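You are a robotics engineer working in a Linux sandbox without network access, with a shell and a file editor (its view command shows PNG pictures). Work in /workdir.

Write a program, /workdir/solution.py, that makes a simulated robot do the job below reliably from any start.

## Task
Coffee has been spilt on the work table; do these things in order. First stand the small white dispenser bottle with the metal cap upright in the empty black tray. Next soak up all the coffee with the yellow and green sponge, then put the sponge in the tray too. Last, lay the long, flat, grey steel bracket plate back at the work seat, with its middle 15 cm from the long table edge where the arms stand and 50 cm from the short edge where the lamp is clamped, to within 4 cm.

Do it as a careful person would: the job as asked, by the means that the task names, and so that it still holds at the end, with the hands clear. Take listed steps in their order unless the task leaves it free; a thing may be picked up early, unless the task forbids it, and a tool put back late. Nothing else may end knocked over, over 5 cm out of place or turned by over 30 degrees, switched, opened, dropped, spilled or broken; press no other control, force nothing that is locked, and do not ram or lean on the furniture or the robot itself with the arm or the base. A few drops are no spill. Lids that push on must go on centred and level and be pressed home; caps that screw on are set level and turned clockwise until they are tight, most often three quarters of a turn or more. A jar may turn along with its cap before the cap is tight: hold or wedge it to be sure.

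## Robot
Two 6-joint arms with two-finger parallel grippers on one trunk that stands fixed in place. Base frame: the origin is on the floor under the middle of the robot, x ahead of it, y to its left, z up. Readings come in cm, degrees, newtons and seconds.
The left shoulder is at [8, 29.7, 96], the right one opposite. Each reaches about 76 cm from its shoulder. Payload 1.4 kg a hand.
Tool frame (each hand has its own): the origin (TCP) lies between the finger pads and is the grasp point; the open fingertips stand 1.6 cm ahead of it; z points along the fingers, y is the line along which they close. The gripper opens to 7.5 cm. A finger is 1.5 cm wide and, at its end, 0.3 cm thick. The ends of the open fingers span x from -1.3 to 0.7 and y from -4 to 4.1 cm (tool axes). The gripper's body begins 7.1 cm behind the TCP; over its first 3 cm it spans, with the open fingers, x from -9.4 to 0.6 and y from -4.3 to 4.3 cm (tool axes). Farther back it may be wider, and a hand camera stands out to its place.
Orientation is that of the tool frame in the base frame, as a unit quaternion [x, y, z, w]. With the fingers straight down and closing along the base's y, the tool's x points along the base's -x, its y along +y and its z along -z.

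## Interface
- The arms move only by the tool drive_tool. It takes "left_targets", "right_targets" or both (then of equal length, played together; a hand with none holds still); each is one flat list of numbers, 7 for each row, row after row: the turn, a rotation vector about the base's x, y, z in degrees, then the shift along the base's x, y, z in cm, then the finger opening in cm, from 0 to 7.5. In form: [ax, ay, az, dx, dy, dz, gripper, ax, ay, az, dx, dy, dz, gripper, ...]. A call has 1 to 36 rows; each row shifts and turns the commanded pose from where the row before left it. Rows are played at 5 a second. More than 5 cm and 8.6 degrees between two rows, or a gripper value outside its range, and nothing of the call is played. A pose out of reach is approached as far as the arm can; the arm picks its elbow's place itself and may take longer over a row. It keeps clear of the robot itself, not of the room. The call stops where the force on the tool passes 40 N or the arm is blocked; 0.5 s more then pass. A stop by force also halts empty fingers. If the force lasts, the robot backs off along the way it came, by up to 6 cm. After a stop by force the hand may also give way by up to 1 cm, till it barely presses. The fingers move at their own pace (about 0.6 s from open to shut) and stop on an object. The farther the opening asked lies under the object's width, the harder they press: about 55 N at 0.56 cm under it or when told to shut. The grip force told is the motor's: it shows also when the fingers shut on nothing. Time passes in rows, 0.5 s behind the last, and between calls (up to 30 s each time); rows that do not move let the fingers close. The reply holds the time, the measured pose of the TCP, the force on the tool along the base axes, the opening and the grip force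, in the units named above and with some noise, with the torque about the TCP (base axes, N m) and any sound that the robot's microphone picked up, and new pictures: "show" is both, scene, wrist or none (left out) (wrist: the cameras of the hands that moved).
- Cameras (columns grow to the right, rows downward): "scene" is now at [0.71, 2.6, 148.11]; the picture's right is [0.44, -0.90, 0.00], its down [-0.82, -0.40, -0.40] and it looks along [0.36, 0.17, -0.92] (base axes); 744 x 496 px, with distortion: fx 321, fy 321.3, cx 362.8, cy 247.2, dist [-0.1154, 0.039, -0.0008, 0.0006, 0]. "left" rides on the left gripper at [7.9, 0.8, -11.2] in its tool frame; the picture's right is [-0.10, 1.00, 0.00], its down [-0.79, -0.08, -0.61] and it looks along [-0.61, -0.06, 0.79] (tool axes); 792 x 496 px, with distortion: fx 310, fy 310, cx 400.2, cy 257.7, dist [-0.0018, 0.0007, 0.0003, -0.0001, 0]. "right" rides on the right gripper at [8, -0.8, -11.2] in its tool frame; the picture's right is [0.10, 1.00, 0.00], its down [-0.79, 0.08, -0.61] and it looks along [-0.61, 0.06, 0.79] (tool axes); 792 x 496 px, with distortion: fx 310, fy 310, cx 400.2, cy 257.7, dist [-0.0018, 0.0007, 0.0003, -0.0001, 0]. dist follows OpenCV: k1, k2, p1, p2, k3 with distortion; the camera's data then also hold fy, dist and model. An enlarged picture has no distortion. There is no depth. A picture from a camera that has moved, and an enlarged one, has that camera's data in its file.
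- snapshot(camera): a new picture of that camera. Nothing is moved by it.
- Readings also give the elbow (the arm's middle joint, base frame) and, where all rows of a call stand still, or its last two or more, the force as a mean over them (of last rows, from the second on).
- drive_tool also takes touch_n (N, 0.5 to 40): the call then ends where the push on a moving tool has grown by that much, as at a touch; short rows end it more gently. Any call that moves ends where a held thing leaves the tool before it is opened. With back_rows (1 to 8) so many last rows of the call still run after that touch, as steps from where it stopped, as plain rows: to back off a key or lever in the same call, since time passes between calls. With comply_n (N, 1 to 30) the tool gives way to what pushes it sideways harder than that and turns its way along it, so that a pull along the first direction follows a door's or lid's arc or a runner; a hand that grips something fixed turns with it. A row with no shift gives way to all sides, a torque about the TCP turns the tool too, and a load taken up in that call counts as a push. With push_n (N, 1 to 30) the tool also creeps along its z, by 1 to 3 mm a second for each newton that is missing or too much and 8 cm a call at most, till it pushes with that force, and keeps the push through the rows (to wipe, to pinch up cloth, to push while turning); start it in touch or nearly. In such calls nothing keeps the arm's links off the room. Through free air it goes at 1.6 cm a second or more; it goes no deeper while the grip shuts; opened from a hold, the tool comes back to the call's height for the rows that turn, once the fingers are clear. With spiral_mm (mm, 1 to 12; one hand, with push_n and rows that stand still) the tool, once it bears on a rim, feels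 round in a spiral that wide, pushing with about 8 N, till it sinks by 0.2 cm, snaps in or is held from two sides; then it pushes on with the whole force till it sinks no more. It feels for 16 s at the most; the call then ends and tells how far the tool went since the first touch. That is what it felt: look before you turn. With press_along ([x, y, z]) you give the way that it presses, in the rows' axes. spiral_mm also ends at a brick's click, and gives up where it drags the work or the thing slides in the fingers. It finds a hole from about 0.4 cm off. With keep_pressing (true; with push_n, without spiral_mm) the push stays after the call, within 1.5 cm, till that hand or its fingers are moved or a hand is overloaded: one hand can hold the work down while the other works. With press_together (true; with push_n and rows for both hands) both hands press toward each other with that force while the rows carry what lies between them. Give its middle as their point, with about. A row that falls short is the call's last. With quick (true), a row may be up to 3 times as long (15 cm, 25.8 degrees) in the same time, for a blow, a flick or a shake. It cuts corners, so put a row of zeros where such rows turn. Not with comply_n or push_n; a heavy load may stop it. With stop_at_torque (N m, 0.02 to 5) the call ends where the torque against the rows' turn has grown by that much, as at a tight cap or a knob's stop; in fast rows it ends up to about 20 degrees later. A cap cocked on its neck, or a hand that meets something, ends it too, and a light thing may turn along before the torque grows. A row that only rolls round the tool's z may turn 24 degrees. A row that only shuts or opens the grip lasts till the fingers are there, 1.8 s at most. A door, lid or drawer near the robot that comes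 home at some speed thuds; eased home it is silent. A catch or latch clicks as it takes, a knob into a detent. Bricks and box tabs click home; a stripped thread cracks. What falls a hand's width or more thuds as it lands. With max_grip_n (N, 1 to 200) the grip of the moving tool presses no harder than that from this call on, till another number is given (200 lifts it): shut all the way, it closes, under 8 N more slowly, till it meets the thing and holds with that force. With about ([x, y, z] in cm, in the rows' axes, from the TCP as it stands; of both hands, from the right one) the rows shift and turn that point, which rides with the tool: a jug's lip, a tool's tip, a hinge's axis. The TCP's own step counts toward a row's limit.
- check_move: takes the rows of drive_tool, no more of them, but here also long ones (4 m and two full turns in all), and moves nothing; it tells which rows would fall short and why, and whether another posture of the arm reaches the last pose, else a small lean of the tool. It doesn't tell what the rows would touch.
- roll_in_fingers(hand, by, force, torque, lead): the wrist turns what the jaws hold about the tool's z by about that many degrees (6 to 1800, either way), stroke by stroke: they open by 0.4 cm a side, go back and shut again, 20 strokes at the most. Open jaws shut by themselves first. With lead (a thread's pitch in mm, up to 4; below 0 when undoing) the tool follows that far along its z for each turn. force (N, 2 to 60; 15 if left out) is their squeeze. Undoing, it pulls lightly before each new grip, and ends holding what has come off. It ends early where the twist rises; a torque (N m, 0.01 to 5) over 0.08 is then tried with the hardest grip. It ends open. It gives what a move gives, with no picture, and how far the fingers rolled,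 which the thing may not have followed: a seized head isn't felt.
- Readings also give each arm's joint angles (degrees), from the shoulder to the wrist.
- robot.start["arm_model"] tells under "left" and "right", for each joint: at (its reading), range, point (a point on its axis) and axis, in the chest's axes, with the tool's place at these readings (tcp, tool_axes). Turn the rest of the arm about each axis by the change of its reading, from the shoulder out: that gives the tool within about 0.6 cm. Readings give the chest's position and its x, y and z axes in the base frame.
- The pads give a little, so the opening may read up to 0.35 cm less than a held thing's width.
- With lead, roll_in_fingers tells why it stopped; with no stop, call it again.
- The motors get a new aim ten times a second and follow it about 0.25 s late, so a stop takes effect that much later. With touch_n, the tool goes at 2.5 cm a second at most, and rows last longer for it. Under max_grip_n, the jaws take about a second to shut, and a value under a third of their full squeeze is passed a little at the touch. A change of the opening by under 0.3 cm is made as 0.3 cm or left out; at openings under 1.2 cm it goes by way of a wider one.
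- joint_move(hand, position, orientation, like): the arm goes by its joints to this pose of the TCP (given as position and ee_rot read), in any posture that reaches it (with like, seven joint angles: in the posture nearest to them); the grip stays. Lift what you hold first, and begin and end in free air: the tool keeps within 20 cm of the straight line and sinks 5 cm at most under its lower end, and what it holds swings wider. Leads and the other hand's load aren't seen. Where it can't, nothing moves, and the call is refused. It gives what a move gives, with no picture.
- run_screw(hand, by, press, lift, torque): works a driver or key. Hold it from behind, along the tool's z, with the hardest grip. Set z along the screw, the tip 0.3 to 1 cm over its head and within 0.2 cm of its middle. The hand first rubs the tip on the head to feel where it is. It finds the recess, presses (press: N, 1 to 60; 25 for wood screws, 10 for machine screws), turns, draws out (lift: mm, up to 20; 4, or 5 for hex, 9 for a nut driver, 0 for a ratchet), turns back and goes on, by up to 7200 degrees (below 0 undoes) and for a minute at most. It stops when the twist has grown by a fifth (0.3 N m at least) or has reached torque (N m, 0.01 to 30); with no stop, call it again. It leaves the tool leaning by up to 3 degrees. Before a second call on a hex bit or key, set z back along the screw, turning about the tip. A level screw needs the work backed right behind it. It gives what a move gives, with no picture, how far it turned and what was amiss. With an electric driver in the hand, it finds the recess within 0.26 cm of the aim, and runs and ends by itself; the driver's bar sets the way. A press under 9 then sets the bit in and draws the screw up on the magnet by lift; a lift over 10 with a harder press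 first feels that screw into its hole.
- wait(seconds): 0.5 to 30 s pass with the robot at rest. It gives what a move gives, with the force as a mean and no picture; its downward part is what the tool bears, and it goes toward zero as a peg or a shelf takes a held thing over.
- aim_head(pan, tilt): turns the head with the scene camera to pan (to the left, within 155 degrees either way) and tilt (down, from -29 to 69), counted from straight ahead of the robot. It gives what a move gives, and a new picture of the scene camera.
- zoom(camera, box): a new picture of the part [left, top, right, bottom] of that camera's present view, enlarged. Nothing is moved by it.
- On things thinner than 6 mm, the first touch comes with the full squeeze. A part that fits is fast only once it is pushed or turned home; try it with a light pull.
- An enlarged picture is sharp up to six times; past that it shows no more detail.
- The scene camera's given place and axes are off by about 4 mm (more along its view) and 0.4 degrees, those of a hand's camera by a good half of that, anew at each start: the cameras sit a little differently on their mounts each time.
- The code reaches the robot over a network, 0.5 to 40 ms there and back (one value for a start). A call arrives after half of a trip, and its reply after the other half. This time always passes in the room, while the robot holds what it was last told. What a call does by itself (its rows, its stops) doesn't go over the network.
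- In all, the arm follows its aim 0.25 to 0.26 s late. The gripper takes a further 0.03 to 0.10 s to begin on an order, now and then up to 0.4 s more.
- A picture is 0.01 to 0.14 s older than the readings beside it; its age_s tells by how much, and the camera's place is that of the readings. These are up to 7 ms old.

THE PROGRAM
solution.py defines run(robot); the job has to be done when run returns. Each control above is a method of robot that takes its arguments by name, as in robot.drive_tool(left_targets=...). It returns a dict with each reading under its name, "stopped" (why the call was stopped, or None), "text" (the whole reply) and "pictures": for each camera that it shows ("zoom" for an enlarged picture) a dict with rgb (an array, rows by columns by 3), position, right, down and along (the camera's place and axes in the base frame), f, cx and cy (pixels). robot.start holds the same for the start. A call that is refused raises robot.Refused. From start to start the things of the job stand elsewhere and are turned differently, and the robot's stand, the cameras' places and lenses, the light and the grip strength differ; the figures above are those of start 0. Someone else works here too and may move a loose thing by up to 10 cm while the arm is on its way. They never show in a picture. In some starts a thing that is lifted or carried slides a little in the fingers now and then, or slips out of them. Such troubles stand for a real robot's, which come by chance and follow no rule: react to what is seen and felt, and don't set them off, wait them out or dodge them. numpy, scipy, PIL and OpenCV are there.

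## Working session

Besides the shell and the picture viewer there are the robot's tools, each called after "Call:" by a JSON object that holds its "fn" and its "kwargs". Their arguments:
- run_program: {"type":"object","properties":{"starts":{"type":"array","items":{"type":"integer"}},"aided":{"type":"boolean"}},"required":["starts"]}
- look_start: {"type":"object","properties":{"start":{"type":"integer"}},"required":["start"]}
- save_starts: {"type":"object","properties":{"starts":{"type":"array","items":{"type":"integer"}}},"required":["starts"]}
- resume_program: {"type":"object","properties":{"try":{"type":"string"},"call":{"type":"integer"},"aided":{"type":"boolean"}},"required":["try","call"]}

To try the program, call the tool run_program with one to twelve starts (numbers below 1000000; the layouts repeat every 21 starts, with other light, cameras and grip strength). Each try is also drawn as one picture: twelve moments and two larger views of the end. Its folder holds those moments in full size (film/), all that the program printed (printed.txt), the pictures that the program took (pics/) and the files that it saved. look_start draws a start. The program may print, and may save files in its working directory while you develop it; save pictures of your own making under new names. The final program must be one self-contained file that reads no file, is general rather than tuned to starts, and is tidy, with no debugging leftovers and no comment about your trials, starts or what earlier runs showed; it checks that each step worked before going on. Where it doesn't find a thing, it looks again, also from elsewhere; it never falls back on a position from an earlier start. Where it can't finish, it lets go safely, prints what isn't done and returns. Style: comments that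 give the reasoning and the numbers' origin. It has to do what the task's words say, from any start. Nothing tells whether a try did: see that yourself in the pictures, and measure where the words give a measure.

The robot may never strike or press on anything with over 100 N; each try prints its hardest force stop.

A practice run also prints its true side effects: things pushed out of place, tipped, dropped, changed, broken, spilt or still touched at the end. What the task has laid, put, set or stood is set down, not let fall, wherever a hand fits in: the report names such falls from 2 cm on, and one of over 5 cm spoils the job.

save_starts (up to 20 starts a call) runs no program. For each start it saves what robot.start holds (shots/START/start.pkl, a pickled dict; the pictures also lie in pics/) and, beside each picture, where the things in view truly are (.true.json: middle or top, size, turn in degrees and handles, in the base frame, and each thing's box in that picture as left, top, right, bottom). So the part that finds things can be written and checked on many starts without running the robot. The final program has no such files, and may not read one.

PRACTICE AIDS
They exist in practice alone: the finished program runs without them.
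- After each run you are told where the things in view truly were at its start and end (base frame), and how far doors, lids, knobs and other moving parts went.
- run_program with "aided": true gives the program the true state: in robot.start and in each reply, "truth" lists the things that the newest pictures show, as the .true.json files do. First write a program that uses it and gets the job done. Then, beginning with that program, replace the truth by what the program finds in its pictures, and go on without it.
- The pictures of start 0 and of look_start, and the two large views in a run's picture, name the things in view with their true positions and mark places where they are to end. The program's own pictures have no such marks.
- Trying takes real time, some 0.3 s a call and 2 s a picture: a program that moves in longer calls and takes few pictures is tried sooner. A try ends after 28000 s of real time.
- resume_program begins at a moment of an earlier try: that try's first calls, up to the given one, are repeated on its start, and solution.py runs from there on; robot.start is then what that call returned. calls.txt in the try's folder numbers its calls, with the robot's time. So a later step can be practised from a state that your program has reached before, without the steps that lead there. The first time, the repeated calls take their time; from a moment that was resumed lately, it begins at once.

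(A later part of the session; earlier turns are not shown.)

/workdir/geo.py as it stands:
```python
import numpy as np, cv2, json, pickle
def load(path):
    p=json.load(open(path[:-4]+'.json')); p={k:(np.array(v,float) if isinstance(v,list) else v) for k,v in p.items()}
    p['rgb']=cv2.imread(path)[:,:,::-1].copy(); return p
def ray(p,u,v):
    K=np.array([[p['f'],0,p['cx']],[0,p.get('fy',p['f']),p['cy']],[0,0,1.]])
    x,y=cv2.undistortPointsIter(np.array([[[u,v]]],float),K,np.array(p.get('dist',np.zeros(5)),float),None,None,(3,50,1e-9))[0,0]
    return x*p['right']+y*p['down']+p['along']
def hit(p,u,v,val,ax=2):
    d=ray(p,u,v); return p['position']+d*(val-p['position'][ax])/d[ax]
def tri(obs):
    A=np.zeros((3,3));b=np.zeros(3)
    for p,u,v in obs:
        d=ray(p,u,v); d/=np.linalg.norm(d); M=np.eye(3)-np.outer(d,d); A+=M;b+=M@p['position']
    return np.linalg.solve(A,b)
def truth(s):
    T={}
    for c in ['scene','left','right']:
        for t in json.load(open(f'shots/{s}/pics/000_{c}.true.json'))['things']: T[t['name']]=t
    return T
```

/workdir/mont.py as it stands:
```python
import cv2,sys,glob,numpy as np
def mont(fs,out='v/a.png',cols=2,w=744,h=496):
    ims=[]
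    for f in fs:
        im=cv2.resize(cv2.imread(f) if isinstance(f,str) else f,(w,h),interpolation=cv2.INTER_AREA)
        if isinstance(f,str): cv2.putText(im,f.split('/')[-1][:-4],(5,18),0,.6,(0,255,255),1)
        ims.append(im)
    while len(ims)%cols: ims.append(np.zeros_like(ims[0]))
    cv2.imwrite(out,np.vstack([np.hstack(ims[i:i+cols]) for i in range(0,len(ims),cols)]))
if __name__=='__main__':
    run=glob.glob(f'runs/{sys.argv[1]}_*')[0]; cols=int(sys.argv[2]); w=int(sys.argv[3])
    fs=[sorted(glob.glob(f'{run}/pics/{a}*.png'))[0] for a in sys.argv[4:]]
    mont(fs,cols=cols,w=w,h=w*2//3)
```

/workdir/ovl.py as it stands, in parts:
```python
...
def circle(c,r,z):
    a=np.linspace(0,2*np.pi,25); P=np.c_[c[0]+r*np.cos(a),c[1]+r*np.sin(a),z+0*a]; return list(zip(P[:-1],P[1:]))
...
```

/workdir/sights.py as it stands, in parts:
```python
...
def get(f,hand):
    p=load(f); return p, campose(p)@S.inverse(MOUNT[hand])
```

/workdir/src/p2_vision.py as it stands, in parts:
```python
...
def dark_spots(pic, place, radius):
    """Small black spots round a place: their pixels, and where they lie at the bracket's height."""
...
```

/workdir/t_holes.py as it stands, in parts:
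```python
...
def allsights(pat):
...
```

```bash
cd /workdir && cat src/p3_arm.py src/p4_plan.py
```

```text
# ---------------------------------------------------------------------------------------- arms

# The arms' build, from the robot's arm model. Each turns about an upright axis through its base.
BASES = {"left": np.array([6.0, 30.0, 96.0]), "right": np.array([6.0, -30.0, 96.0])}
UPPER_ARM, FOREARM, FOREARM_BEND, WRIST_LINK = 26.4, 25.22, 13.75, 7.4
WRIST = np.array([-4.4, 0.0, -16.63])          # where the last two axes meet, in the tool frame
# Ranges of shoulder, elbow and the wrist's pitch, yaw and roll.
JOINT_RANGES = np.array([[-88, 118], [2, 175], [-88, 88], [-88, 88], [-118, 118]])
# The robot's own plate, 7 over the table, and the radius of the arms' feet on it.
STAND, FOOT_RADIUS = (standing(-3, 0, 0, 72), (40, 90, 10.5)), 7.0
# The robot refuses to bring a hand into this larger box, as mapped with check_move. It takes the
# hand's balls (see arm_balls) to be so much slimmer.
KEEP_OUT = (standing(-2, 0, 0, 72), (40, 90, 14.4))
SLIMMER = np.r_[np.full(8, 1.0), np.zeros(6), 2.6, 0.0]


def pointing(yaw=0.0, tilt=0.0):
    """The turn of a hand whose fingers point down, tilted up toward the heading yaw."""
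    return turn(z=yaw) @ turn(y=180 - tilt)


def outstretched(hand, heading, reach, tilt=0.0, z=95.0):
    """A pose well above the table, straight out from the arm's base."""
    return standing(*BASES[hand][:2], heading, z) @ shift(reach) @ pointing(0, tilt)


# Where the hands wait, out of the scene camera's way.
PARKED = {"right": outstretched("right", -50, 21), "left": outstretched("left", 47, 42, 10)}


def posture(hand, poses):
    """For each pose: the slack in cm, and the places of the elbow, the forearm's end and the wrist's motor.

    The slack is what is left of the arm's reach, or to a joint's limit at 3 degrees for 1 cm.
    """
    ahead, up = poses[:, :3, 2], np.array([0.0, 0.0, 1.0])
    wrist = poses[:, :3, 3] + poses[:, :3, :3] @ WRIST
    out = (wrist - BASES[hand]) * [1, 1, 0]
    out /= np.linalg.norm(out, axis=1, keepdims=True)
    side = np.cross(up, out)

    def leaning(angle):
        return np.sin(angle)[:, None] * out + np.cos(angle)[:, None] * up

    pitch = np.arctan2((ahead * out).sum(1), ahead[:, 2])
    shoulder, knuckle = BASES[hand] + 2 * out, wrist - WRIST_LINK * leaning(pitch)
    far, high = ((knuckle - shoulder) * out).sum(1), (knuckle - shoulder)[:, 2]
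    bend = np.arccos(np.clip((far ** 2 + high ** 2 - UPPER_ARM ** 2 - FOREARM ** 2)
                             / (2 * UPPER_ARM * FOREARM), -1, 1))
    lean = np.arctan2(far, high) - np.arctan2(FOREARM * np.sin(bend), UPPER_ARM + FOREARM * np.cos(bend))
    unrolled, rolled = np.cross(side, leaning(pitch)), poses[:, :3, 0]
    roll = np.arctan2((np.cross(unrolled, rolled) * ahead).sum(1), (unrolled * rolled).sum(1))
    angles = np.degrees(np.c_[lean, bend, pitch - lean - bend, np.arcsin((ahead * side).sum(1)), roll])
    angles = (angles + [0, FOREARM_BEND, -FOREARM_BEND, 0, 0] + 180) % 360 - 180
    slack = np.minimum(np.minimum(angles - JOINT_RANGES[:, 0], JOINT_RANGES[:, 1] - angles).min(1) / 3,
                       UPPER_ARM + FOREARM - np.hypot(far, high))
    return slack, shoulder + UPPER_ARM * leaning(lean), knuckle, wrist + 6 * leaning(pitch - np.pi / 2)


def arm_balls(hand, poses, opening):
    """Balls that cover the arm at each pose: their middles and radii.

    The first 16 are the hand, and of those the first 8 are the fingers.
    """
    finger = np.array([[-0.3, 0.0, 0.7, 0.9], [-0.8, 0.2, -1.5, 1.4], [-0.8, 0.7, -4.8, 1.9],
                       [-3.8, 0.3, -5.2, 2.0]]) + [0, opening / 2, 0, 0]
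    balls = np.vstack([finger, finger * [1, -1, 1, 1],
                       grid([-2, -7], [-2.2, 2.2], [-9], [3]),                    # gripper's body
                       [[-4.4, 0, -13, 4], [-4.4, 0, -17.5, 4.5]],               # wrist
                       [[8.2, 0, -11.4, 3.2], [3.5, 0, -12.5, 2.5]]])           # camera and its boom
    middles = balls[:, :3] @ poses[:, :3, :3].transpose(0, 2, 1) + poses[:, None, :3, 3]
    _, elbow, knuckle, motor = posture(hand, poses)
    links = [np.linspace(BASES[hand], elbow, 4, False, axis=1), np.linspace(elbow, knuckle, 6, axis=1)]
    return np.concatenate([middles, motor[:, None], *links], 1), np.r_[balls[:, 3], 4.2, np.full(10, 5.0)]


def behind_arm(pic, hand, pose):
    """The pixels that the arm hides at this pose, with 1 cm to spare."""
    middles, radii = arm_balls(hand, pose[None], OPEN)
    around = np.radians(np.arange(0, 360, 30))
    ring = np.outer(np.cos(around), pic["right"]) + np.outer(np.sin(around), pic["down"])
    return covered(pic, [middle + (radius + 1) * ring for middle, radius in zip(middles[0], radii)])


def gaps_to(boxes, points):
    """Each point's distance to the nearest box, negative inside it. A box is a pose and a size."""
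    gaps = np.full(points.shape[:-1], np.inf)
    for pose, size in boxes:
        out = abs(apply(inverse(pose @ shift(z=size[2] / 2)), points)) - np.divide(size, 2)
        gaps = np.minimum(gaps, np.linalg.norm(np.maximum(out, 0), axis=-1) + np.minimum(out.max(-1), 0))
    return gaps


def room(hand, poses, opening, boxes, load=None):
    """The room in cm that the arm has at each pose, to the boxes, the robot and its own limits.

    The load is points in the tool frame. It and the fingers may touch the table.
    """
    poses = np.asarray(poses)
    middles, radii = arm_balls(hand, poses, opening)
    limits = [posture(hand, poses)[0], (gaps_to([STAND, *boxes], middles) - radii).min(1),
              (middles[:, 8:, 2] - radii[8:]).min(1) - TABLE,
              (gaps_to([KEEP_OUT], middles[:, :16]) - radii[:16] + SLIMMER).min(1),
              (np.linalg.norm((middles - BASES[hand])[:, :16, :2], axis=-1) - radii[:16]).min(1) - FOOT_RADIUS]
    if load is not None:
        points = load @ poses[:, :3, :3].transpose(0, 2, 1) + poses[:, None, :3, 3]
        limits.append(gaps_to([STAND, *boxes], points).min(1))
    return np.min(limits, axis=0)


def length(a, b):
    """How far pose b is from pose a; 2.5 degrees count as 1 cm."""
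    step = difference(a, b)
    return max(np.linalg.norm(step[:3]) / 2.5, np.linalg.norm(step[3:]))


def line(a, b, count):
    """So many poses on the straight way from a to b."""
    steps = np.outer(np.linspace(0, 1, count), difference(a, b))
    poses = np.tile(a, (count, 1, 1))
    poses[:, :3, :3] = Rotation.from_rotvec(steps[:, :3], degrees=True).as_matrix() @ a[:3, :3]
    poses[:, :3, 3] += steps[:, 3:]
    return poses


def route(start, goal, vias, room_at):
    """A short way from start to goal over two of the vias at most, or None."""
    # Keep 3 cm of room, or less where the way begins or ends in a tighter place.
    at_start, at_goal = room_at([start, goal])

    def free(a, b, wanted):
        poses = line(a, b, int(length(a, b) / 1.5) + 2)
        need = np.min([np.full(len(poses), wanted),
                       *(has - 0.3 + 0.1 * np.linalg.norm(poses[:, :3, 3] - end[:3, 3], axis=1)
                         for has, end in ((at_start, start), (at_goal, goal)))], axis=0)
        return (room_at(poses) >= need).all()

    for wanted in (3.0, 1.5, 0.7):
        if free(start, goal, wanted):
            return [goal]
        usable = [via for via, has in zip(vias, room_at(vias)) if has >= wanted]
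        outward = [(length(start, via), via) for via in usable if free(start, via, wanted)]
        inward = [(length(via, goal), via) for via in usable if free(via, goal, wanted)]
        ways = sorted(((first + length(a, b) + last, a, b) for (first, a), (last, b)
                       in itertools.product(outward, inward)), key=lambda way: way[0])
        for _, a, b in ways[:300]:
            if free(a, b, wanted):
                return [a, b, goal]
    return None


class Arm:
    """One arm. pose is where it reads to be, goal where it should be."""

    def __init__(self, robot, hand):
        self.robot, self.hand, self.opening = robot, hand, OPEN
        self.read(robot.start)
        self.goal, self.first_pose = self.pose, self.pose
        self.hold = None           # how it holds its load, if it has one
        self.offsets = []          # how far its camera has shown the fingertips beside their place

    def read(self, reply):
        self.pose = shift(*reply[self.hand + "_position"])
        self.pose[:3, :3] = Rotation.from_quat(reply[self.hand + "_ee_rot"]).as_matrix()
        self.width, self.squeeze = reply[self.hand + "_width"], reply[self.hand + "_gripper_force"]
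        self.force = reply[self.hand + "_force"]

    def camera(self):
        """The data of the hand's camera where it now is."""
        pic, moved = dict(self.robot.start["pictures"][self.hand]), self.pose @ inverse(self.first_pose)
        pic.update({axis: moved[:3, :3] @ pic[axis] for axis in ("right", "down", "along")})
        return {**pic, "position": apply(moved, pic["position"])}

    def play(self, steps, **options):
        """Plays the steps as rows; says whether it came to the last."""
        for first in range(0, len(steps), 36):
            rows = steps[first:first + 36]
            targets = [float(number) for step in rows for number in (*step, self.opening)]
            reply = self.robot.drive_tool(**{self.hand + "_targets": targets}, **options)
            self.read(reply)
            if reply["stopped"]:
                self.goal = self.pose          # a stop leaves the command where the tool is
                if "left the tool" in reply["stopped"]:
                    return False          # a soft thing that gives way can pass for that; holds() tells
                raise Blocked(reply["stopped"])
            short = re.search(r"out of reach.*?row (\d+)", reply["text"])
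            self.goal = functools.reduce(stepped, rows[:int(short[1]) - 1] if short else rows, self.goal)
            if short:          # such a row ends the call while the arm is still moving
                self.read(self.robot.wait(seconds=0.5))
                return False
        return True

    def holds(self):
        return self.squeeze > 3 and self.hold.least < self.width < self.hold.most

    def move(self, *path, pace=1.5, within=4.0):
        """Goes straight from pose to pose, by pace cm a row at most. Sag and friction leave it up to 2.5 cm off."""
        for end in path:
            for _ in range(4):
                start, count = self.goal, int(length(self.goal, end) / pace) + 1
                done = self.play([difference(start, end) / count] * count)
                if self.hold and not self.holds():
                    raise Upset("the %s hand has lost its hold" % self.hand)
                if done or length(start, self.goal) < 0.01:
                    break
            if length(self.pose, end) > within:
                raise Upset("the %s hand did not get to its goal" % self.hand)

    def glide(self, *path):
        """Like move(), but holds the height: on the way the soft joints would let it sink by 1.5 cm."""
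        for end in path:
            for pose in line(self.goal, end, int(length(self.goal, end) / 3.5) + 2)[1:]:
                self.goal = shift(z=0.7 * (self.pose[2, 3] - self.goal[2, 3])) @ self.goal
                self.move(pose, pace=1.2)

    def settle(self, within=0.2):
        """Pushes the command on until sag and friction let the tool arrive."""
        goal = self.goal
        for _ in range(6):
            if length(self.pose, goal) < within or self.force[2] > 8:          # or it bears on something
                break
            self.goal = self.pose
            self.move(goal, pace=0.7)

    def lower(self):
        """Goes straight down by small steps until the hand bears on something with about 5 N.

        The joints' friction alone reads 3.5 N at most, though it may hold the hand through 2 cm of
        command. Returns by how much the command has gone on since the hand slowed.
        """
        aim, pressed = self.goal, 0.0
        for _ in range(30):
            height = self.pose[2, 3]
            self.goal = shift(z=aim[2, 3] - height) @ self.pose          # undoes any drift to the side
            aim = shift(z=-0.4) @ aim
            try:
                self.move(aim, within=8)
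            except Blocked:
                return 0.0
            sunk = height - self.pose[2, 3]
            pressed = pressed + 0.4 - sunk if sunk < 0.25 else 0.0
            if pressed > 3.5 or pressed and self.force[2] > 5:
                break
        return pressed

    def fingers(self, opening, force=200):
        """Opens or shuts. A stop leaves the hand slack, so it may go on; the outcome shows in the readings."""
        self.opening = opening
        for _ in range(3):
            with contextlib.suppress(Blocked):
                if self.play([np.zeros(6)] * 3, max_grip_n=force):
                    return


# ------------------------------------------------------------------------------------ planning

LIFT = 4.2          # things are carried this high: 2 cm over the tray's rim, with little way to fall
HOVER = 9.0         # a grip begins and ends this far back along the fingers
BERTH = 1.2         # more room for the sliding sponge, since it would drag along what it brushes

# For each thing: the opening before the grip, the opening asked in the grip, its force, and the
# openings between which it is well held (the bottle's cap, 5.1 wide, lies outside them).
# The sponge is held by a fixed squeeze of 2.5 cm (about 9 N); shut on, it would pop out.
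Hold = collections.namedtuple("Hold", "wide narrow force least most")
HOLD = {"bottle": Hold(OPEN, 0.0, 35, 5.25, 6.3),
        "sponge": Hold(OPEN, 4.0, 200, 3.5, 4.7),
        "bracket": Hold(6.2, 0.0, 50, 3.2, 4.4)}


def grips(name):
    """The tool's poses in the thing's frame that grip it, each with a cost.

    Tilt is for reach; it ends where the hand's camera would meet the table.
    """
    if name == "bottle":          # by the body's flat sides, above its centre of mass
        for tilt, yaw, skew in itertools.product(range(0, 61, 5), (0, 90, 180, 270), (0, -10, 10)):
            yield shift(z=max(5, tilt / 10)) @ pointing(yaw + skew, tilt), abs(tilt - 15) / 30 + abs(skew) / 12
    else:          # across the width; the tips just over the table, or on it for the thin plate
        for tilt, yaw in itertools.product((0, 10, 20, 30, 35, 40, 45), (0, 180)):
            tip = apply(pointing(0, tilt), [0.7, 0, FINGERTIP])          # the fingers' lowest corner
            place = shift(z=0.7 - tip[2]) if name == "sponge" else shift(-tip[0], 0, -tip[2])
            yield turn(z=yaw) @ place @ pointing(0, tilt), tilt / 25


def worth(gap):
    """The merit of so much room. The first centimetre counts most, as that is what the arms are off by."""
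    return 2 * np.log(np.clip(gap, 0.01, 3.5))


class Table:
    """What is known of the table and the things on it, and the plans that follow from it."""

    def __init__(self):
        self.near = self.right = None          # x of the edge by the arms, y of the edge by the lamp
        self.things = {}                       # the last seen pose of each thing
        self.spill = self.wet = None           # the points that the coffee covered, and still covers
        self.caution = 0.0                     # how much wider than known things are taken to be on a way
        self.misses = []                       # the tool's poses of grips that did not come off

    @property
    def seat(self):
        return standing(self.near + SEAT[0], self.right + SEAT[1], 0)

    def in_place(self, name):
        if name == "bracket":          # of the 4 cm allowed, 1.5 are left for the camera's error
            return apart(self.things[name], self.seat) < 2.5
        points = apply(inverse(self.things["tray"]) @ self.things[name], skin(SIZES[name]))
        return (abs(points[:, :2]) < np.divide(TRAY[:2], 2) - TRAY_WALL / 2).all()

    def obstacles(self, but=None):
        boxes = [(pose, SIZES[name]) for name, pose in self.things.items() if name not in (but, "tray")]
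        if "lamp" in self.things:
            boxes.append((self.things["lamp"], (2 * POLE_RADIUS, 2 * POLE_RADIUS, 60)))
        if "tray" in self.things:
            tray, (long, wide, high) = self.things["tray"], TRAY
            for side in (-0.5, 0.5):
                boxes += [(tray @ shift(x=side * (long - TRAY_WALL)), (TRAY_WALL, wide, high)),
                          (tray @ shift(y=side * (wide - TRAY_WALL)), (long, TRAY_WALL, high))]
        return boxes

    def room(self, hand, poses, name=None, grip=None, pad=0.0):
        """The arm's room at these poses with the thing in this grip, if other things were so much wider.

        An empty hand keeps 3 cm over the table, where small tools lie about.
        """
        boxes = [(pose, np.add(size, [2 * pad, 2 * pad, 0])) for pose, size in self.obstacles(name)]
        if name:
            return room(hand, poses, SIZES[name][1], boxes, apply(inverse(grip), skin(SIZES[name])))
        return room(hand, poses, OPEN, [*boxes, (standing(60, 40, 0), (100, 200, 3.0))])

    def ease(self, hand, name, poses):
        """How well the open hand can come to these grips and leave them; minus infinity if it cannot."""
        ways = [poses, shift(z=LIFT) @ poses, poses @ shift(z=-HOVER / 2), poses @ shift(z=-HOVER)]
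        slack = np.min([posture(hand, way)[0] for way in ways], axis=0)
        reached, has = slack > 0.4, np.zeros(len(poses))
        if reached.any():
            has[reached] = np.min([room(hand, way[reached], HOLD[name].wide, self.obstacles(name))
                                   for way in ways], axis=0)
        return np.where(has > 0.4, worth(has) + np.log(np.clip(slack, 0.01, 8)), -np.inf)

    def way(self, hand, start, goal, name=None, grip=None):
        """The poses of a free way, or None. A load rises only where there is no other way."""
        if name:
            choices = [[stepped(pose, [0, 0, yaw, x, y, z]) for pose in line(start, goal, 4)
                        for x, y, yaw in grid([-8, -4, 0, 5], [-6, 0, 6], [-40, 0, 40])] for z in (0, 4)]
        else:
            choices = [[shift(*by) @ pose for pose in line(start, goal, 5)
                        for by in grid([-14, -7, 0, 7], [-7, 0, 7], [0, 7])]
                       + [outstretched(hand, heading, 21) for heading in range(-60, 61, 15)]]
        ways = (route(start, goal, vias, functools.partial(self.room, hand, name=name, grip=grip, pad=pad))
                for pad in sorted({self.caution, 0.0}, reverse=True) for vias in choices)
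        return next(filter(None, ways), None)

    def places(self, name, poses, merits):
        """Of these places, those where the thing fits, with its room there added to their merit."""
        points = np.array([apply(pose, skin(SIZES[name])) for pose in poses])
        gaps = gaps_to([STAND, *self.obstacles(name)], points).min(1)
        return [(pose, merit + worth(gap)) for pose, merit, gap in zip(poses, merits, gaps) if gap > 0.7]

    def sponge_places(self):
        floor = self.things["tray"] @ shift(z=TRAY_FLOOR)
        spots = grid(np.arange(-6, 6.1, 1), [-2.5, 0, 2.5], range(0, 360, 15))
        return self.places("sponge", [floor @ standing(*spot, 0) for spot in spots], np.zeros(len(spots)))

    def bottle_places(self):
        """The places at the tray's ends, each the better the more easily the sponge can go beside it."""
        places = []
        for x, y in grid([-6, 6], [-2.5, 0, 2.5]):
            spot = self.things["tray"] @ shift(x, y, TRAY_FLOOR)
            later = copy.copy(self)
            later.things = {**self.things, "bottle": spot}
            poses, merits = map(np.array, zip(*later.sponge_places()))
            outlook = max((merits + later.ease(hand, "sponge", poses @ grip)).max() - cost
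                          for hand in BASES for grip, cost in list(grips("sponge"))[::2])
            poses = [spot @ turn(z=yaw) for yaw in range(0, 360, 15)]
            places += self.places("bottle", poses, [max(outlook, -40)] * len(poses))
        return places

    def bracket_places(self):
        spots = grid([-1.2, 0, 1.2], [-1.2, 0, 1.2], range(0, 360, 10))
        return self.places("bracket", [self.seat @ standing(*spot, 0) for spot in spots],
                           -np.hypot(spots[:, 0], spots[:, 1]))

    def stops(self, name, aim):
        """Free places on the bare strip along the near edge; the nearer to the aim, the better."""
        poses = [standing(self.near + x, self.right + y, yaw)
                 for x, y, yaw in grid([12, 18, 24], range(20, 69, 6), range(0, 360, 30))]
        if name == "bottle":          # it is moved while the coffee is still there
            poses = [pose for pose in poses if np.linalg.norm(self.spill - pose[:3, 3], axis=1).min() > 7]
        return self.places(name, poses, [-20 - apart(pose, aim) / 10 for pose in poses])

    def destinations(self, name):
        """The places where the thing is to go. Far less wanted: stops on the way, to change the grip."""
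        aim = self.seat if name == "bracket" else self.things["tray"]
        return getattr(self, name + "_places")() + self.stops(name, aim)

    def ranked(self, hand, name, start, grip, places):
        """The best few of the places that the hand reaches from start with this grip, with their merits."""
        if not places:
            return []
        poses, merits = map(np.array, zip(*places))
        merits = merits + self.ease(hand, name, poses @ grip)
        # The farther the thing has to be turned, the harder it is to find a way for it.
        merits -= Rotation.from_matrix((poses @ grip)[:, :3, :3] @ start[:3, :3].T).magnitude() / 2
        return [(merits[k], poses[k]) for k in np.argsort(-merits)[:4] if merits[k] > -np.inf]

    def takes(self, name):
        """The merits, hands and grips that can take the thing and bring it to its place, the best first."""
        thing, places, plans = self.things[name], self.destinations(name), []
        options, costs = map(np.array, zip(*grips(name)))
        for hand in BASES:
            merits = 1.5 * self.ease(hand, name, thing @ options) - costs
            for miss in self.misses:          # rather try another way than the same again
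                merits -= [max(2 - length(miss, pose) / 4, 0) for pose in thing @ options]
            plans += [(merits[k] + more, hand, options[k], place)
                      for k in np.argsort(-merits)[:20] if merits[k] > -np.inf
                      for more, place in self.ranked(hand, name, thing @ options[k], options[k], places)[:1]]
        for merit, hand, grip, place in sorted(plans, key=lambda plan: -plan[0])[:12]:
            if (self.way(hand, PARKED[hand], thing @ grip @ shift(z=-HOVER))
                    and self.way(hand, shift(z=LIFT) @ thing @ grip, shift(z=LIFT) @ place @ grip, name, grip)):
                yield merit, hand, grip

    def lanes_at(self, hand, grip, yaw):
        """The tool's way that sweeps the sponge, so turned, over the coffee; and the share that it covers.

        A spot counts in full from 2 cm inside the sponge's rim, since that much the hand may be off.
        """
        spots = self.wet
        frame = standing(*spots.mean(0)[:2], yaw)
        across, along, _ = apply(inverse(frame), spots).T
        # The sponge goes broadside on and 2.2 cm past the rim; lanes overlap by 4 cm at least.
        half = max(np.ptp(across) / 2 - SPONGE[0] / 2 + 2.2, 0)
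        middles = across.min() + np.ptp(across) / 2 + np.linspace(-half, half, int(np.ceil(half / 2.75)) + 1)
        way, swept = [], np.zeros(len(spots))
        for number, middle in enumerate(middles):
            ends = along[abs(across - middle) < SPONGE[0] / 2]
            for stop in np.linspace(ends.min() - 1, ends.max() + 1, 9)[::(-1) ** number] if len(ends) else ():
                # Where the tray or the bracket is near, the lane swerves round it.
                sides = middle + np.array(sorted(np.arange(-3, 3.1, 0.5), key=abs))
                poses = [frame @ shift(side, stop) @ grip for side in sides]
                free = self.room(hand, poses, "sponge", grip, BERTH) > 1
                if free.any():
                    way.append(poses[free.argmax()])
                    inside = np.minimum(SPONGE[0] / 2 - abs(across - sides[free.argmax()]),
                                        SPONGE[1] / 2 - abs(along - stop))
                    swept = np.maximum(swept, np.minimum(inside / 2, 1))
        return way, swept.mean()

    def lanes(self, hand, grip):
        """The best of these ways, and its share: one that covers all, is short and leaves room."""
        best = (-np.inf, None, 0.0)
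        for yaw in range(0, 360, 15):
            way, share = self.lanes_at(hand, grip, yaw)
            links = np.array([pose for a, b in zip(way, way[1:]) for pose in line(a, b, 4)])
            rooms = self.room(hand, links, "sponge", grip, BERTH) if len(links) else np.zeros(1)
            if rooms.min() > 0.3:
                slack = min(posture(hand, links)[0].min(), 20)
                merit = 100 * share + worth(rooms).mean() + slack / 10 - len(way) / 9
                best = max(best, (merit, way, share), key=lambda plan: plan[0])
        return best[1:]

    def wiping_takes(self):
        """The best few takes of the sponge, ranked also by how much of the coffee they get at."""
        takes = itertools.islice(self.takes("sponge"), 6)
        return iter(sorted(takes, key=lambda take: -take[0] - 100 * self.lanes(*take[1:])[1]))

    def dab(self, hand, grip, spots, pad, yaw):
        """A short stroke that ends with the sponge on the spots, coming head-on to whatever is near them."""
        steps = np.arange(-4.5, 4.6, 0.5)
        ends = np.array([standing(*(spots.mean(0)[:2] + [x, y]), yaw + by)
                         for x, y, by in grid(steps, steps, range(-90, 91, 15))])
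        # How far the spots lie inside the sponge's rim, whose corners are rounded by 1 cm.
        out = abs((spots - ends[:, None, :3, 3]) @ ends[:, :3, :2]) - np.divide(SPONGE[:2], 2) + 1
        inside = (1 - np.linalg.norm(np.maximum(out, 0), axis=-1) - np.minimum(out.max(-1), 0)).min(1)
        has = self.room(hand, ends @ grip, "sponge", grip, pad)
        merits = np.minimum(np.minimum(inside, has), 2.2) + 0.02 * (inside + np.minimum(has, 3))
        if has.max() < 0.3:
            return None
        end = ends[np.where(has < 0.3, -np.inf, merits).argmax()] @ grip
        strokes = [line(shift(5 * np.cos(way), 5 * np.sin(way)) @ end, end, 4) for way in np.radians(range(0, 360, 20))]
        return list(max(strokes, key=lambda poses: worth(self.room(hand, poses, "sponge", grip, pad)).sum()))
```

```bash
cd /workdir && cat src/p5_task.py; cat t_holes.py; cat dev.py; cat ed.py; cat sm.sh
```

```text
# ------------------------------------------------------------------------------------- the job

BEND, PRESS = 3.3, 7.0          # while wiping: the wrist's bend in degrees (3 N of drag), and the most force
TRIES = 8                       # for each step


def level(pose):
    """The pose of a thing that stands on the table, without the tilt and height that it seems to have."""
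    return standing(*pose[:2, 3], yaw_of(pose))


class Job:
    def __init__(self, robot):
        self.robot, self.table = robot, Table()
        self.arms = {hand: Arm(robot, hand) for hand in BASES}
        self.head = self.scene = None          # the head's angles, and the scene camera's data there
        self.area = None                       # the part of the table that is searched
        # The arm that holds something, what it holds, and the tool's pose in that thing's frame.
        self.arm = self.held = self.grip = None
        self.skew = None                       # how that thing seemed tilted and raised when it stood level
        self.bias = None                       # where the hand found it, less where the scene camera did
        self.sweeps = 0                        # how often all of the spill has been wiped over
        self.regripped = False                 # whether the sponge has been taken anew for what was left

    # ----------------------------------------------------------------------------- moving about

    def travel(self, arm, goal):
        laden = arm is self.arm
        way = self.table.way(arm.hand, arm.goal, goal, *((self.held, self.grip) if laden else ()))
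        if way is None:
            raise Upset("the %s hand has no free way" % arm.hand)
        try:
            arm.glide(*way) if laden else arm.move(*way, pace=3.0)
        except Blocked:
            self.table.caution += 1.0
            raise

    def park(self):
        for hand, pose in PARKED.items():
            if length(self.arms[hand].goal, pose) > 0.1:
                self.travel(self.arms[hand], pose)

    # ---------------------------------------------------------------------------------- looking

    def turn_head(self, pan=8, tilt=58):
        """The scene camera's view; by default all of the work area lies in it."""
        if self.head != (pan, tilt):
            self.head, self.scene = (pan, tilt), self.robot.aim_head(pan=pan, tilt=tilt)["pictures"]["scene"]
        return View(self.robot, "scene", self.scene, self.area)

    def table_edge(self, heads, area, axis, contrast):
        for head in heads:
            place = straight_edge(TopView(self.turn_head(*head).pic, area, 0.25), axis, contrast)
            if place is not None:
                return place
        raise Failed("an edge of the table is not to be seen")

    def measure_table(self):
        """Finds the two edges that the work seat is measured from."""
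        right, left = self.arms["right"], self.arms["left"]
        # The lamp's place is not known yet. Drawn in along itself first, the arm swings inside it.
        x, y, _ = right.pose[:3, 3] - BASES["right"]
        right.move(outstretched("right", np.degrees(np.arctan2(y, x)), 21), pace=3)
        # The stand may hide the near edge. It shows to the stand's left once the upper arm leans forward.
        left.move(shift(z=95 - left.goal[2, 3]) @ left.goal, outstretched("left", 0, 52, 25), pace=3)
        # Only the first stretch counts, as the edge curves in farther on. The floor there is dark.
        self.table.near = self.table_edge([(70, 60), (50, 62), (85, 55)], (5, 32, 50, 68), 0, 0.8)
        self.park()
        # The rounded rim lies in shade, which makes the bright top seem to end 0.5 cm early.
        self.table.right = self.table_edge([(8, 58), (-15, 58), (-30, 50)], (26, 90, -50, -12), 1, 0.35) - 0.5
        self.area = (self.table.near - 2, 78, self.table.right, 52)          # as far as the arms reach
        LOG("seat", self.table.seat[:2, 3].round(1))

    def viewpoints(self):
        """The scene camera in three directions, then each hand's camera from over the table."""
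        for head in ((8, 58), (-12, 52), (25, 52)):
            yield self.turn_head(*head)
        for hand, heading in (("left", -15), ("right", 35)):
            arm = self.arms[hand]
            self.travel(arm, outstretched(hand, heading, 42, 45, 112))
            yield View(self.robot, hand, arm.camera(), self.area)
            self.park()

    def survey(self, needed, others=("tray", "bottle", "sponge", "bracket")):
        """Finds the needed things anew, and the others as far as they are to be seen."""
        self.park()
        missing = list(dict.fromkeys([*needed, *others]))
        for view in self.viewpoints():
            for name in missing[:]:
                found = next((found for found in getattr(view, name)() if found is not None), None)
                if found is None:
                    continue
                missing.remove(name)
                if name == "puddle":
                    self.table.spill = self.table.wet = found
                else:
                    self.table.things[name] = level(found)
                    LOG("found", name, found[:3, 3].round(1), round(yaw_of(found)))
            if not missing:
                return self.park()
        if set(needed) & set(missing):
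            raise Failed("not to be found: " + ", ".join(missing))

    def sight(self, arm, name, guess, reach, turns=(-4, 0, 4)):
        """The thing's pose as the hand's camera sees it, in the frame of the readings, or None."""
        view = View(self.robot, arm.hand, arm.camera(), None)
        pic = view.close_up(name, guess, reach + 0.5, apply(arm.pose, grid([-1, 1], [-5, 5], [FINGERTIP])))
        # The camera sits some millimetres off on its mount; the open fingertips show by how much.
        offset = fingertip_offset(pic, arm.pose, arm.width) if arm is not self.arm else None
        if offset is not None:
            arm.offsets.append(offset)
        pic["position"] = pic["position"] - np.median(arm.offsets or 0) * arm.pose[:3, 1]
        pose = view.confirm(name, pic, guess, turns, reach, behind_gripper(pic, arm.pose, arm.width))
        LOG("  sight", offset and round(offset, 2), pose is not None and difference(guess, pose).round(1))
        return pose if pose is not None and length(pose, guess) < reach + 2 else None

    def tray_stayed(self):
        """Looks past the laden arm whether the tray is still where it was; notes where it is."""
        view, before = self.turn_head(), self.table.things["tray"]
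        pic = view.close_up("tray", before, 11)
        hidden = behind_arm(pic, self.arm.hand, self.arm.pose)
        for turns, reach in (((0,), 1), (range(-30, 31, 3), 11)):
            pose = view.confirm("tray", pic, before, turns, reach, hidden)
            if pose is not None:
                LOG("  tray", difference(before, pose).round(1))
                if length(pose, before) < 1:
                    return True
                self.table.things["tray"] = level(pose)
                return False
        raise Upset("the tray is no longer to be seen")

    # ---------------------------------------------------------------------------------- handling

    def close_in(self, arm, name, grip):
        """Brings the open fingers round the thing, checking its place at each step. Returns its pose."""
        def go(pose, back, reach=1.0):
            """The thing's pose as seen from so far back, and how far it lies off the fingers' middle."""
            arm.move(pose @ grip @ shift(z=-back), pace=1.0)
            arm.settle(0.2 if back <= clear else 0.5)
            pose = self.sight(arm, name, pose, reach)
            if pose is None:
                raise Upset("the %s is no longer where it was" % name)
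            LOG("  off", round(back, 1), apply(inverse(arm.pose), (pose @ grip)[:3, 3])[1].round(2))
            return pose, abs(apply(inverse(arm.pose), (pose @ grip)[:3, 3])[1])

        play = (arm.opening - SIZES[name][1]) / 2
        clear = next((back for back in np.arange(0, HOVER, 0.1) if gaps_to(
            [(np.eye(4), SIZES[name])], apply(grip, [[0.7, 0, FINGERTIP - back]]))[0] > 0.8), HOVER)
        pose, _ = go(self.table.things[name], HOVER, 2.5)
        if clear < 5:
            pose, _ = go(pose, clear + 3)
        for _ in range(6):          # centre the fingers while their tips are still clear of it
            pose, off = go(pose, clear)
            if off < play / 4:
                break
        if name != "bracket":
            pose, off = go(pose, clear - 1.4)
            if off > play:
                raise Upset("a fingertip would land on the " + name)
            pose, _ = go(pose, 0.0)
            if apart(arm.pose, pose @ grip) > 1.8:          # the pads would be on the bottle's rounded corners
                raise Upset("the fingers do not get round the " + name)
        return pose

    def take(self, name, takes):
        """Grips the thing in the first of these ways and lifts it."""
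        _, hand, grip = next(takes, (None, None, None))
        if hand is None:
            raise Failed("no hand has room to take the " + name)
        arm, hold = self.arms[hand], HOLD[name]
        arm.opening = hold.wide
        LOG("take", name, arm.hand, round(np.degrees(np.arccos(-grip[2, 2]))))
        self.table.misses.append(self.table.things[name] @ grip)          # until it has come off
        self.travel(arm, self.table.things[name] @ grip @ shift(z=-HOVER))
        pose = self.close_in(arm, name, grip)
        if name == "bracket":          # both fingertips have to bear on the table
            arm.lower()
        LOG("  at", difference(arm.pose, pose @ grip).round(2))
        arm.fingers(hold.narrow, hold.force)
        arm.hold = hold
        self.arm, self.held, self.skew = arm, name, inverse(level(pose)) @ pose
        self.grip = inverse(level(pose)) @ arm.pose
        moved = apart(pose, self.table.things[name]) > 1.5
        self.bias = np.zeros(2) if moved else (pose - self.table.things[name])[:2, 3]
        LOG("  bias", self.bias.round(1))
        if not arm.holds():
            raise Upset("the %s is not in the fingers" % name)
        self.table.misses.pop()
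        self.lift()

    def lift(self):
        """Brings what is held to the height at which it is carried."""
        thing = self.arm.goal @ inverse(self.grip)
        self.arm.move(shift(z=LIFT) @ level(thing) @ self.grip, pace=0.7)
        self.arm.settle(0.5)

    def note_slide(self):
        """Sees how a rigid thing now sits in the fingers, since it may have slid."""
        arm = self.arm
        expected = arm.pose @ inverse(self.grip) @ self.skew
        for drop in {"bottle": (0, 3), "bracket": (0,), "sponge": ()}[self.held]:
            pose = self.sight(arm, self.held, shift(z=-drop) @ expected, 2.5, (0,))
            if pose is not None:
                self.grip = self.skew @ inverse(pose) @ arm.pose
                if pose[2, 3] < expected[2, 3] - 0.5:
                    self.lift()
                return

    def carry(self, places):
        """Carries what is held to the best of these places, and holds it over that."""
        arm, name = self.arm, self.held
        self.note_slide()
        for _, place in self.table.ranked(arm.hand, name, arm.goal, self.grip, places):
            if self.table.way(arm.hand, arm.goal, shift(z=LIFT) @ place @ self.grip, name, self.grip):
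                LOG("carry", name, place[:3, 3].round(1), round(yaw_of(place)))
                self.travel(arm, shift(z=LIFT) @ place @ self.grip)
                return place
        raise Upset("there is no way to a place for the " + name)

    def set_down(self, place):
        arm = self.arm
        self.note_slide()
        arm.move(shift(z=LIFT) @ place @ self.grip, pace=0.7)
        arm.settle(0.5)
        self.table.things[self.held] = place
        self.let_go()

    def put(self):
        """Takes what is held to where it belongs."""
        for _ in range(3):
            place = self.carry(self.table.destinations(self.held))
            if self.held == "bracket" or self.tray_stayed():
                return self.set_down(place)
        raise Upset("the tray does not stay in its place")

    def let_go(self):
        """Lowers the hand until what it may hold is borne, opens it and backs away."""
        arm, wide = self.arm, HOLD[self.held].wide
        arm.hold = None
        if arm.width > 0.1:          # empty fingers stay shut, lest they knock over what they have lost
            if arm.squeeze > 1.5:
                pressed = arm.lower()
                LOG("  lowered", round(arm.pose[2, 3] - self.grip[2, 3], 2), round(pressed, 1), arm.force)
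                arm.move(shift(z=pressed) @ arm.goal, within=8)          # else the freed hand would jump down
            arm.fingers(wide)
        self.arm = self.held = self.grip = None
        arm.move(arm.pose @ shift(z=-HOVER), pace=1.0)
        arm.opening = wide

    def recover(self):
        """After an upset: sets down what is still held at a free place, and takes the hands clear."""
        if self.held:
            hold = self.arm.hold = HOLD[self.held]
            self.arm.fingers(hold.narrow, hold.force)          # lets the fingers come to rest
            if self.arm.holds():
                self.grip = shift(z=1.5) @ self.grip          # it may hang lower than it did
                self.lift()
                self.set_down(self.carry(self.table.stops(self.held, self.arm.pose)))
            else:
                self.let_go()
        for arm in self.arms.values():
            for _ in range(3):
                if self.table.room(arm.hand, [arm.pose])[0] < 1:
                    arm.move(arm.pose @ shift(z=-3), pace=1.0)

    # ----------------------------------------------------------------------------------- wiping

    def rub(self, way, times):
        """Wipes along the way and back so many times, and lifts the sponge again."""
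        arm, depth = self.arm, 0.2
        self.travel(arm, shift(z=LIFT) @ way[0])
        way = [shift(*self.bias) @ pose for pose in way]
        arm.move(shift(z=1.5) @ way[0], pace=0.7)
        arm.settle(0.3)
        arm.move(way[0], pace=0.7)
        for leg in [way, way[::-1]] * times:
            for pose in (pose for a, b in zip(leg, leg[1:]) for pose in line(a, b, int(length(a, b) / 2.2) + 2)[1:]):
                arm.move(shift(z=-depth) @ pose, pace=0.8, within=7)
                # The sponge drags as hard as it is pressed. Pressed hard, it would trail its way by
                # many centimetres, so the depth is held where the wrist's bend and the force are small.
                bend = np.linalg.norm(difference(pose, arm.pose)[:2])
                too_deep = max(0.15 * (bend - BEND), 0.08 * (arm.force[2] - PRESS))
                depth = np.clip(depth - np.clip(too_deep, -0.12, 0.5), -1.0, 1.5)
                LOG("  wipe", round(bend, 1), round(depth, 2), arm.force, difference(pose, arm.pose)[3:].round(1))
            for _ in range(3 * (leg is way)):          # at the far end, make up for the trailing
                if apart(arm.pose, way[-1]) > 0.3:
                    arm.move(shift(*0.8 * (way[-1] - arm.pose)[:2, 3]) @ arm.goal, pace=0.8, within=7)
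        self.lift()

    def leftovers(self):
        """Holds the sponge aside and returns the points where coffee is still to be seen."""
        view, spill = self.turn_head(), self.table.spill
        cols, rows = np.int32(project(view.pic, spill)).T
        self.carry([(pose, merit) for pose, merit in self.table.stops("sponge", self.table.seat)
                    if not behind_arm(view.pic, self.arm.hand, shift(z=LIFT) @ pose @ self.grip)[rows, cols].any()
                    and np.linalg.norm(spill - pose[:3, 3], axis=1).min() > 8])
        spots = view.drops(spill)
        spots = spots[gaps_to(self.table.obstacles("sponge"), spots) > 0.3]          # the bracket has a tan label
        LOG("brown", len(spots), spots[::max(len(spots) // 3, 1), :2].round(1).tolist())
        return spots

    # ------------------------------------------------------------------------------------ steps

    def get_bearings(self):
        """Finds what stays where it is: the table's edges, the lamp and the coffee."""
        self.measure_table()
        self.survey(["lamp", "puddle"], ())
        return True

    def bring(self, name):
        """One go at bringing a thing to its place; says whether it already is there."""
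        if self.held != name:
            self.survey([name, "tray"])
            if self.table.in_place(name):
                return True
            self.take(name, self.table.takes(name))
        self.put()
        return False

    def wipe(self):
        """One go at soaking up the coffee; says whether it is gone."""
        self.survey(["sponge", "tray"])
        self.take("sponge", self.table.wiping_takes())
        hand = self.arm.hand
        while self.sweeps < 2:          # the first leaves a film that is too pale to see
            way, share = self.table.lanes(hand, self.grip)
            if way is None:
                raise Upset("there is no room to wipe")
            LOG("lanes", len(way), round(share, 3), round(yaw_of(way[0] @ inverse(self.grip))))
            self.rub(way, 1)
            self.sweeps += 1
        for pad in (0.0, -0.3, -0.7, -1.0):          # ever closer to what the lanes swerved round
            spots = self.leftovers()
            if not len(spots):
                return True
            while len(spots):
                near = np.linalg.norm(spots - spots[0], axis=1) < 4
                way = self.table.dab(hand, self.grip, spots[near], pad, yaw_of(self.arm.goal @ inverse(self.grip)))
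                if way:
                    LOG("dab", (way[-1] @ inverse(self.grip))[:2, 3].round(1), round(yaw_of(way[-1] @ inverse(self.grip))), (way[0] - way[-1])[:2, 3].round(1))
                    self.rub(way, 2)
                spots = spots[~near]
        spots = self.leftovers()
        area = len(spots) * DROP_CELL ** 2
        if area > (1.5 if self.regripped else 0):          # cm²; a drop out of reach shall not hold up the rest
            self.table.wet, self.regripped = spots, True
            raise Upset("some coffee is left")
        if area:
            print("Not done: a drop of %.1f square cm is out of the sponge's reach." % area)
        return True

    def check(self):
        """One go at righting whatever has left its place since; says whether all is in place."""
        self.survey(["tray", *HOLD])
        wrong = [name for name in HOLD if not self.table.in_place(name)]
        if wrong:
            self.bring(wrong[0])
        return not wrong

    def repeat(self, step):
        """Does a step until it finds itself done."""
        upset = False
        for _ in range(TRIES):
            try:
                if upset:
                    self.recover()
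                    upset = False
                if step():
                    return
            except Upset as reason:
                print("Beginning the step again:", reason)
                LOG("UPSET", reason)
                upset = True
        raise Failed("it went wrong too often")

    def give_up(self):
        """Sets down what is held, if need be right where it is, and takes the hands clear."""
        for action in (self.recover, lambda: self.held and self.let_go(), self.park):
            try:
                action()
            except (Upset, self.robot.Refused) as reason:
                print("While letting go:", reason)


def run(robot):
    job = Job(robot)
    steps = {"finding the work seat, the lamp and the coffee": job.get_bearings,
             "standing the bottle in the tray": lambda: job.bring("bottle"),
             "soaking up the coffee": job.wipe,
             "putting the sponge in the tray": lambda: job.bring("sponge"),
             "laying the bracket at the work seat": lambda: job.bring("bracket"),
             "checking that all has stayed in place": job.check}
    for number, step in enumerate(steps.values()):
        try:
            job.repeat(step)
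        except (Failed, robot.Refused) as reason:
            job.give_up()
            print("Stopped: %s. Not done: %s." % (reason, "; ".join(list(steps)[number:])))
            return
    print("The job is done.")
from sights import *
import cv2,sys
from mont import mont
S.LOG=lambda *a:None
def allsights(pat):
    for d in sorted(glob.glob(f'runs/{pat}_*')):
        fs=[f for f in sorted(glob.glob(d+'/pics/*_zoom.json'),key=lambda f:int(f.split('/')[-1].split('_')[0])) if json.load(open(f))['position'][2]<100]
        L=open(d+'/log.txt').read().splitlines(); rows=[]
        for l in L:
            if l.startswith('take'): _,name,hand,tilt=l.split()
            if l.startswith('  sight'): rows.append((name,hand,tilt,'False' not in l))
        if len(rows)==len(fs):
            for r,f in zip(rows,fs): yield (*r,f[:-5]+'.png')
        else: print('skip',d,len(rows),len(fs))
if __name__=='__main__':
    A=[r for pat in ('01[5679]','02[01]') for r in allsights(pat) if r[0]=='bracket']
    for t in sorted({r[2] for r in A}): print(t,sum(r[2]==t for r in A),[r[4][5:-9].replace('/pics/',':') for r in A if r[2]==t and not r[3]])
    ims=[]
    for r in [r for r in A if not r[3]][-9:]:
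        p,tool=get(r[4],r[1]); im=p['rgb'][:,:,::-1].copy()
        uv,xy=S.dark_spots(p,np.r_[tool[:2,3],tool[2,3]-1.7],10)
        for u,v in uv: cv2.circle(im,(int(u),int(v)),9,(0,0,255),1)
        cv2.putText(im,r[4][5:-9]+' '+r[2],(5,20),0,.7,(0,255,255),2); ims.append(im)
    mont(ims,cols=3,w=560,h=374)


# ---- development only
np.set_printoptions(suppress=True, linewidth=200)
_log = open("log.txt", "w")
def LOG(*a): print(*a, file=_log, flush=True)
_play = Arm.play
def _logged(self, steps, **options):
    try:
        return _play(self, steps, **options)
    finally:
        LOG("    .", self.hand[0], len(steps), self.pose[:3, 3].round(1), difference(self.goal, self.pose).round(1), self.width, self.force)
_read = Arm.read
def _read2(self, reply):
    _read(self, reply); self.reply = reply
    if "out of reach" in reply.get("text", ""): LOG("SHORT", reply["text"][reply["text"].index("out of reach"):][:300].split("\n")[0])
Arm.play, Arm.read = _logged, _read2
def sub(f,a,b):
    s=open(f).read(); assert s.count(a)==1,(f,a,s.count(a)); open(f,'w').write(s.replace(a,b))
def between(f,a,b,new):
    s=open(f).read(); i=s.index(a); j=s.index(b,i) if b else len(s); open(f,'w').write(s[:i]+new+s[j:])
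H,V,A,P,T=('src/%s.py'%n for n in ('p1_head','p2_vision','p3_arm','p4_plan','p5_task'))
#!/bin/sh
python3 res.py $1 "${2:-^(take|UPSET|lanes|brown|SHORT|dab)|False$}" | sed 's/^SHORT.*/SHORT/; s/  */ /g' | cut -c1-90 | uniq | awk '{printf "%s | ", $0} END{print ""}' | sed 's/== runs\//\n/g'
```

```bash
cd /workdir && cat sights.py && python3 t_holes.py && cat res.py
```

```text
"""Offline replay of the hands' sights. seqs() -> list of (run, name, first guess, [(pic, tool, opening, file)])."""
import glob,re,json,pickle,numpy as np
from geo import load
import solution as S
def campose(p):
    m=np.eye(4); m[:3,0],m[:3,1],m[:3,2],m[:3,3]=p['right'],p['down'],p['along'],p['position']; return m
st=pickle.load(open('shots/0/start.pkl','rb'))
MOUNT={}
for h in ('left','right'):
    t=S.shift(*st[h+'_position']); t[:3,:3]=S.Rotation.from_quat(st[h+'_ee_rot']).as_matrix()
    MOUNT[h]=S.inverse(t)@campose(st['pictures'][h])
def seqs(pat):
    out=[]
    for d in sorted(glob.glob(f'runs/{pat}_*')):
        fs=[f for f in sorted(glob.glob(d+'/pics/*_zoom.json'),key=lambda f:int(f.split('/')[-1].split('_')[0])) if json.load(open(f))['position'][2]<125]
        L=open(d+'/log.txt').read().splitlines()
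        n=sum(l.startswith('  sight') for l in L)
        if n!=len(fs): continue
        found={};cur=None;k=0
        for l in L:
            m=re.match(r'found (\w+) \[(.*)\] (-?\d+)',l)
            if m: x,y,_=map(float,m[2].split()); found[m[1]]=S.standing(x,y,float(m[3]))
            if l.startswith('take'):
                _,name,hand,*_=l.split(); cur=(d,name,hand,found[name],[]); out.append(cur)
            if l.startswith(('  at','UPSET')): cur=None
            if l.startswith('  sight'):
                if cur: cur[4].append(fs[k][:-5]+'.png')
                k+=1
    return [s for s in out if s[4]]
def get(f,hand):
    p=load(f); return p, campose(p)@S.inverse(MOUNT[hand])
0 85 []
10 30 []
20 19 ['015_start15:396']
30 34 ['016_start53:393', '016_start53:404', '019_start137:358', '021_start155:367', '021_start157:453', '021_start157:487']
35 11 ['021_start155:391']
import sys,glob,re
for d in sorted(glob.glob(f'runs/{sys.argv[1]}_*')):
    L=open(d+'/log.txt').read().splitlines(); pat=sys.argv[2] if len(sys.argv)>2 else r'^(seat|take|carry|UPSET|lanes|brown)|False$|tray \[|lowered'
    print('==',d); print('\n'.join(l[:150] for l in L if re.search(pat,l)))
```

```bash
cd /workdir && cat > t_h2.py <<'EOF'
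from t_holes import *
A=[r for pat in ('01[5679]','02[01]') for r in allsights(pat) if r[0]=='bracket']
pickle.dump(A,open('v/A.pkl','wb'))
ims=[]
for r in [r for r in A if not r[3]]:
    p,tool=get(r[4],r[1]); im=p['rgb'][:,:,::-1].copy()
    uv,xy=S.dark_spots(p,np.r_[tool[:2,3],tool[2,3]-1.7],10)
    print(r[4],p['f'],len(uv),tool[:3,3].round(1))
    for u,v in uv: cv2.circle(im,(int(u),int(v)),9,(0,0,255),1)
    cv2.putText(im,r[4][5:-9]+' '+r[2],(5,20),0,.7,(0,255,255),2); ims.append(im)
mont(ims[:1]+ims[1:2]+ims[4:5]+ims[-1:],cols=2,w=792,h=530)
EOF
python3 t_h2.py; cat mont.py | head -20
```

```text
runs/015_start15/pics/396_zoom.png 470.6 10 [34.9 20.4 81.2]
runs/016_start53/pics/393_zoom.png 376.6 17 [46.5 -8.1 81.1]
runs/016_start53/pics/404_zoom.png 376.6 9 [40.3 15.2 81. ]
runs/019_start137/pics/358_zoom.png 568.7 20 [45.3 -8.1 80.3]
runs/021_start155/pics/367_zoom.png 522.7 7 [ 29.2 -13.5  78.1]
runs/021_start155/pics/391_zoom.png 533.4 15 [ 26.4 -18.3  77.9]
runs/021_start157/pics/453_zoom.png 326.9 13 [ 34.7 -15.6  81.8]
runs/021_start157/pics/487_zoom.png 331.8 10 [ 34.5 -15.5  81.4]
import cv2,sys,glob,numpy as np
def mont(fs,out='v/a.png',cols=2,w=744,h=496):
    ims=[]
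    for f in fs:
        im=cv2.resize(cv2.imread(f) if isinstance(f,str) else f,(w,h),interpolation=cv2.INTER_AREA)
        if isinstance(f,str): cv2.putText(im,f.split('/')[-1][:-4],(5,18),0,.6,(0,255,255),1)
        ims.append(im)
    while len(ims)%cols: ims.append(np.zeros_like(ims[0]))
    cv2.imwrite(out,np.vstack([np.hstack(ims[i:i+cols]) for i in range(0,len(ims),cols)]))
if __name__=='__main__':
    run=glob.glob(f'runs/{sys.argv[1]}_*')[0]; cols=int(sys.argv[2]); w=int(sys.argv[3])
    fs=[sorted(glob.glob(f'{run}/pics/{a}*.png'))[0] for a in sys.argv[4:]]
    mont(fs,cols=cols,w=w,h=w*2//3)
```

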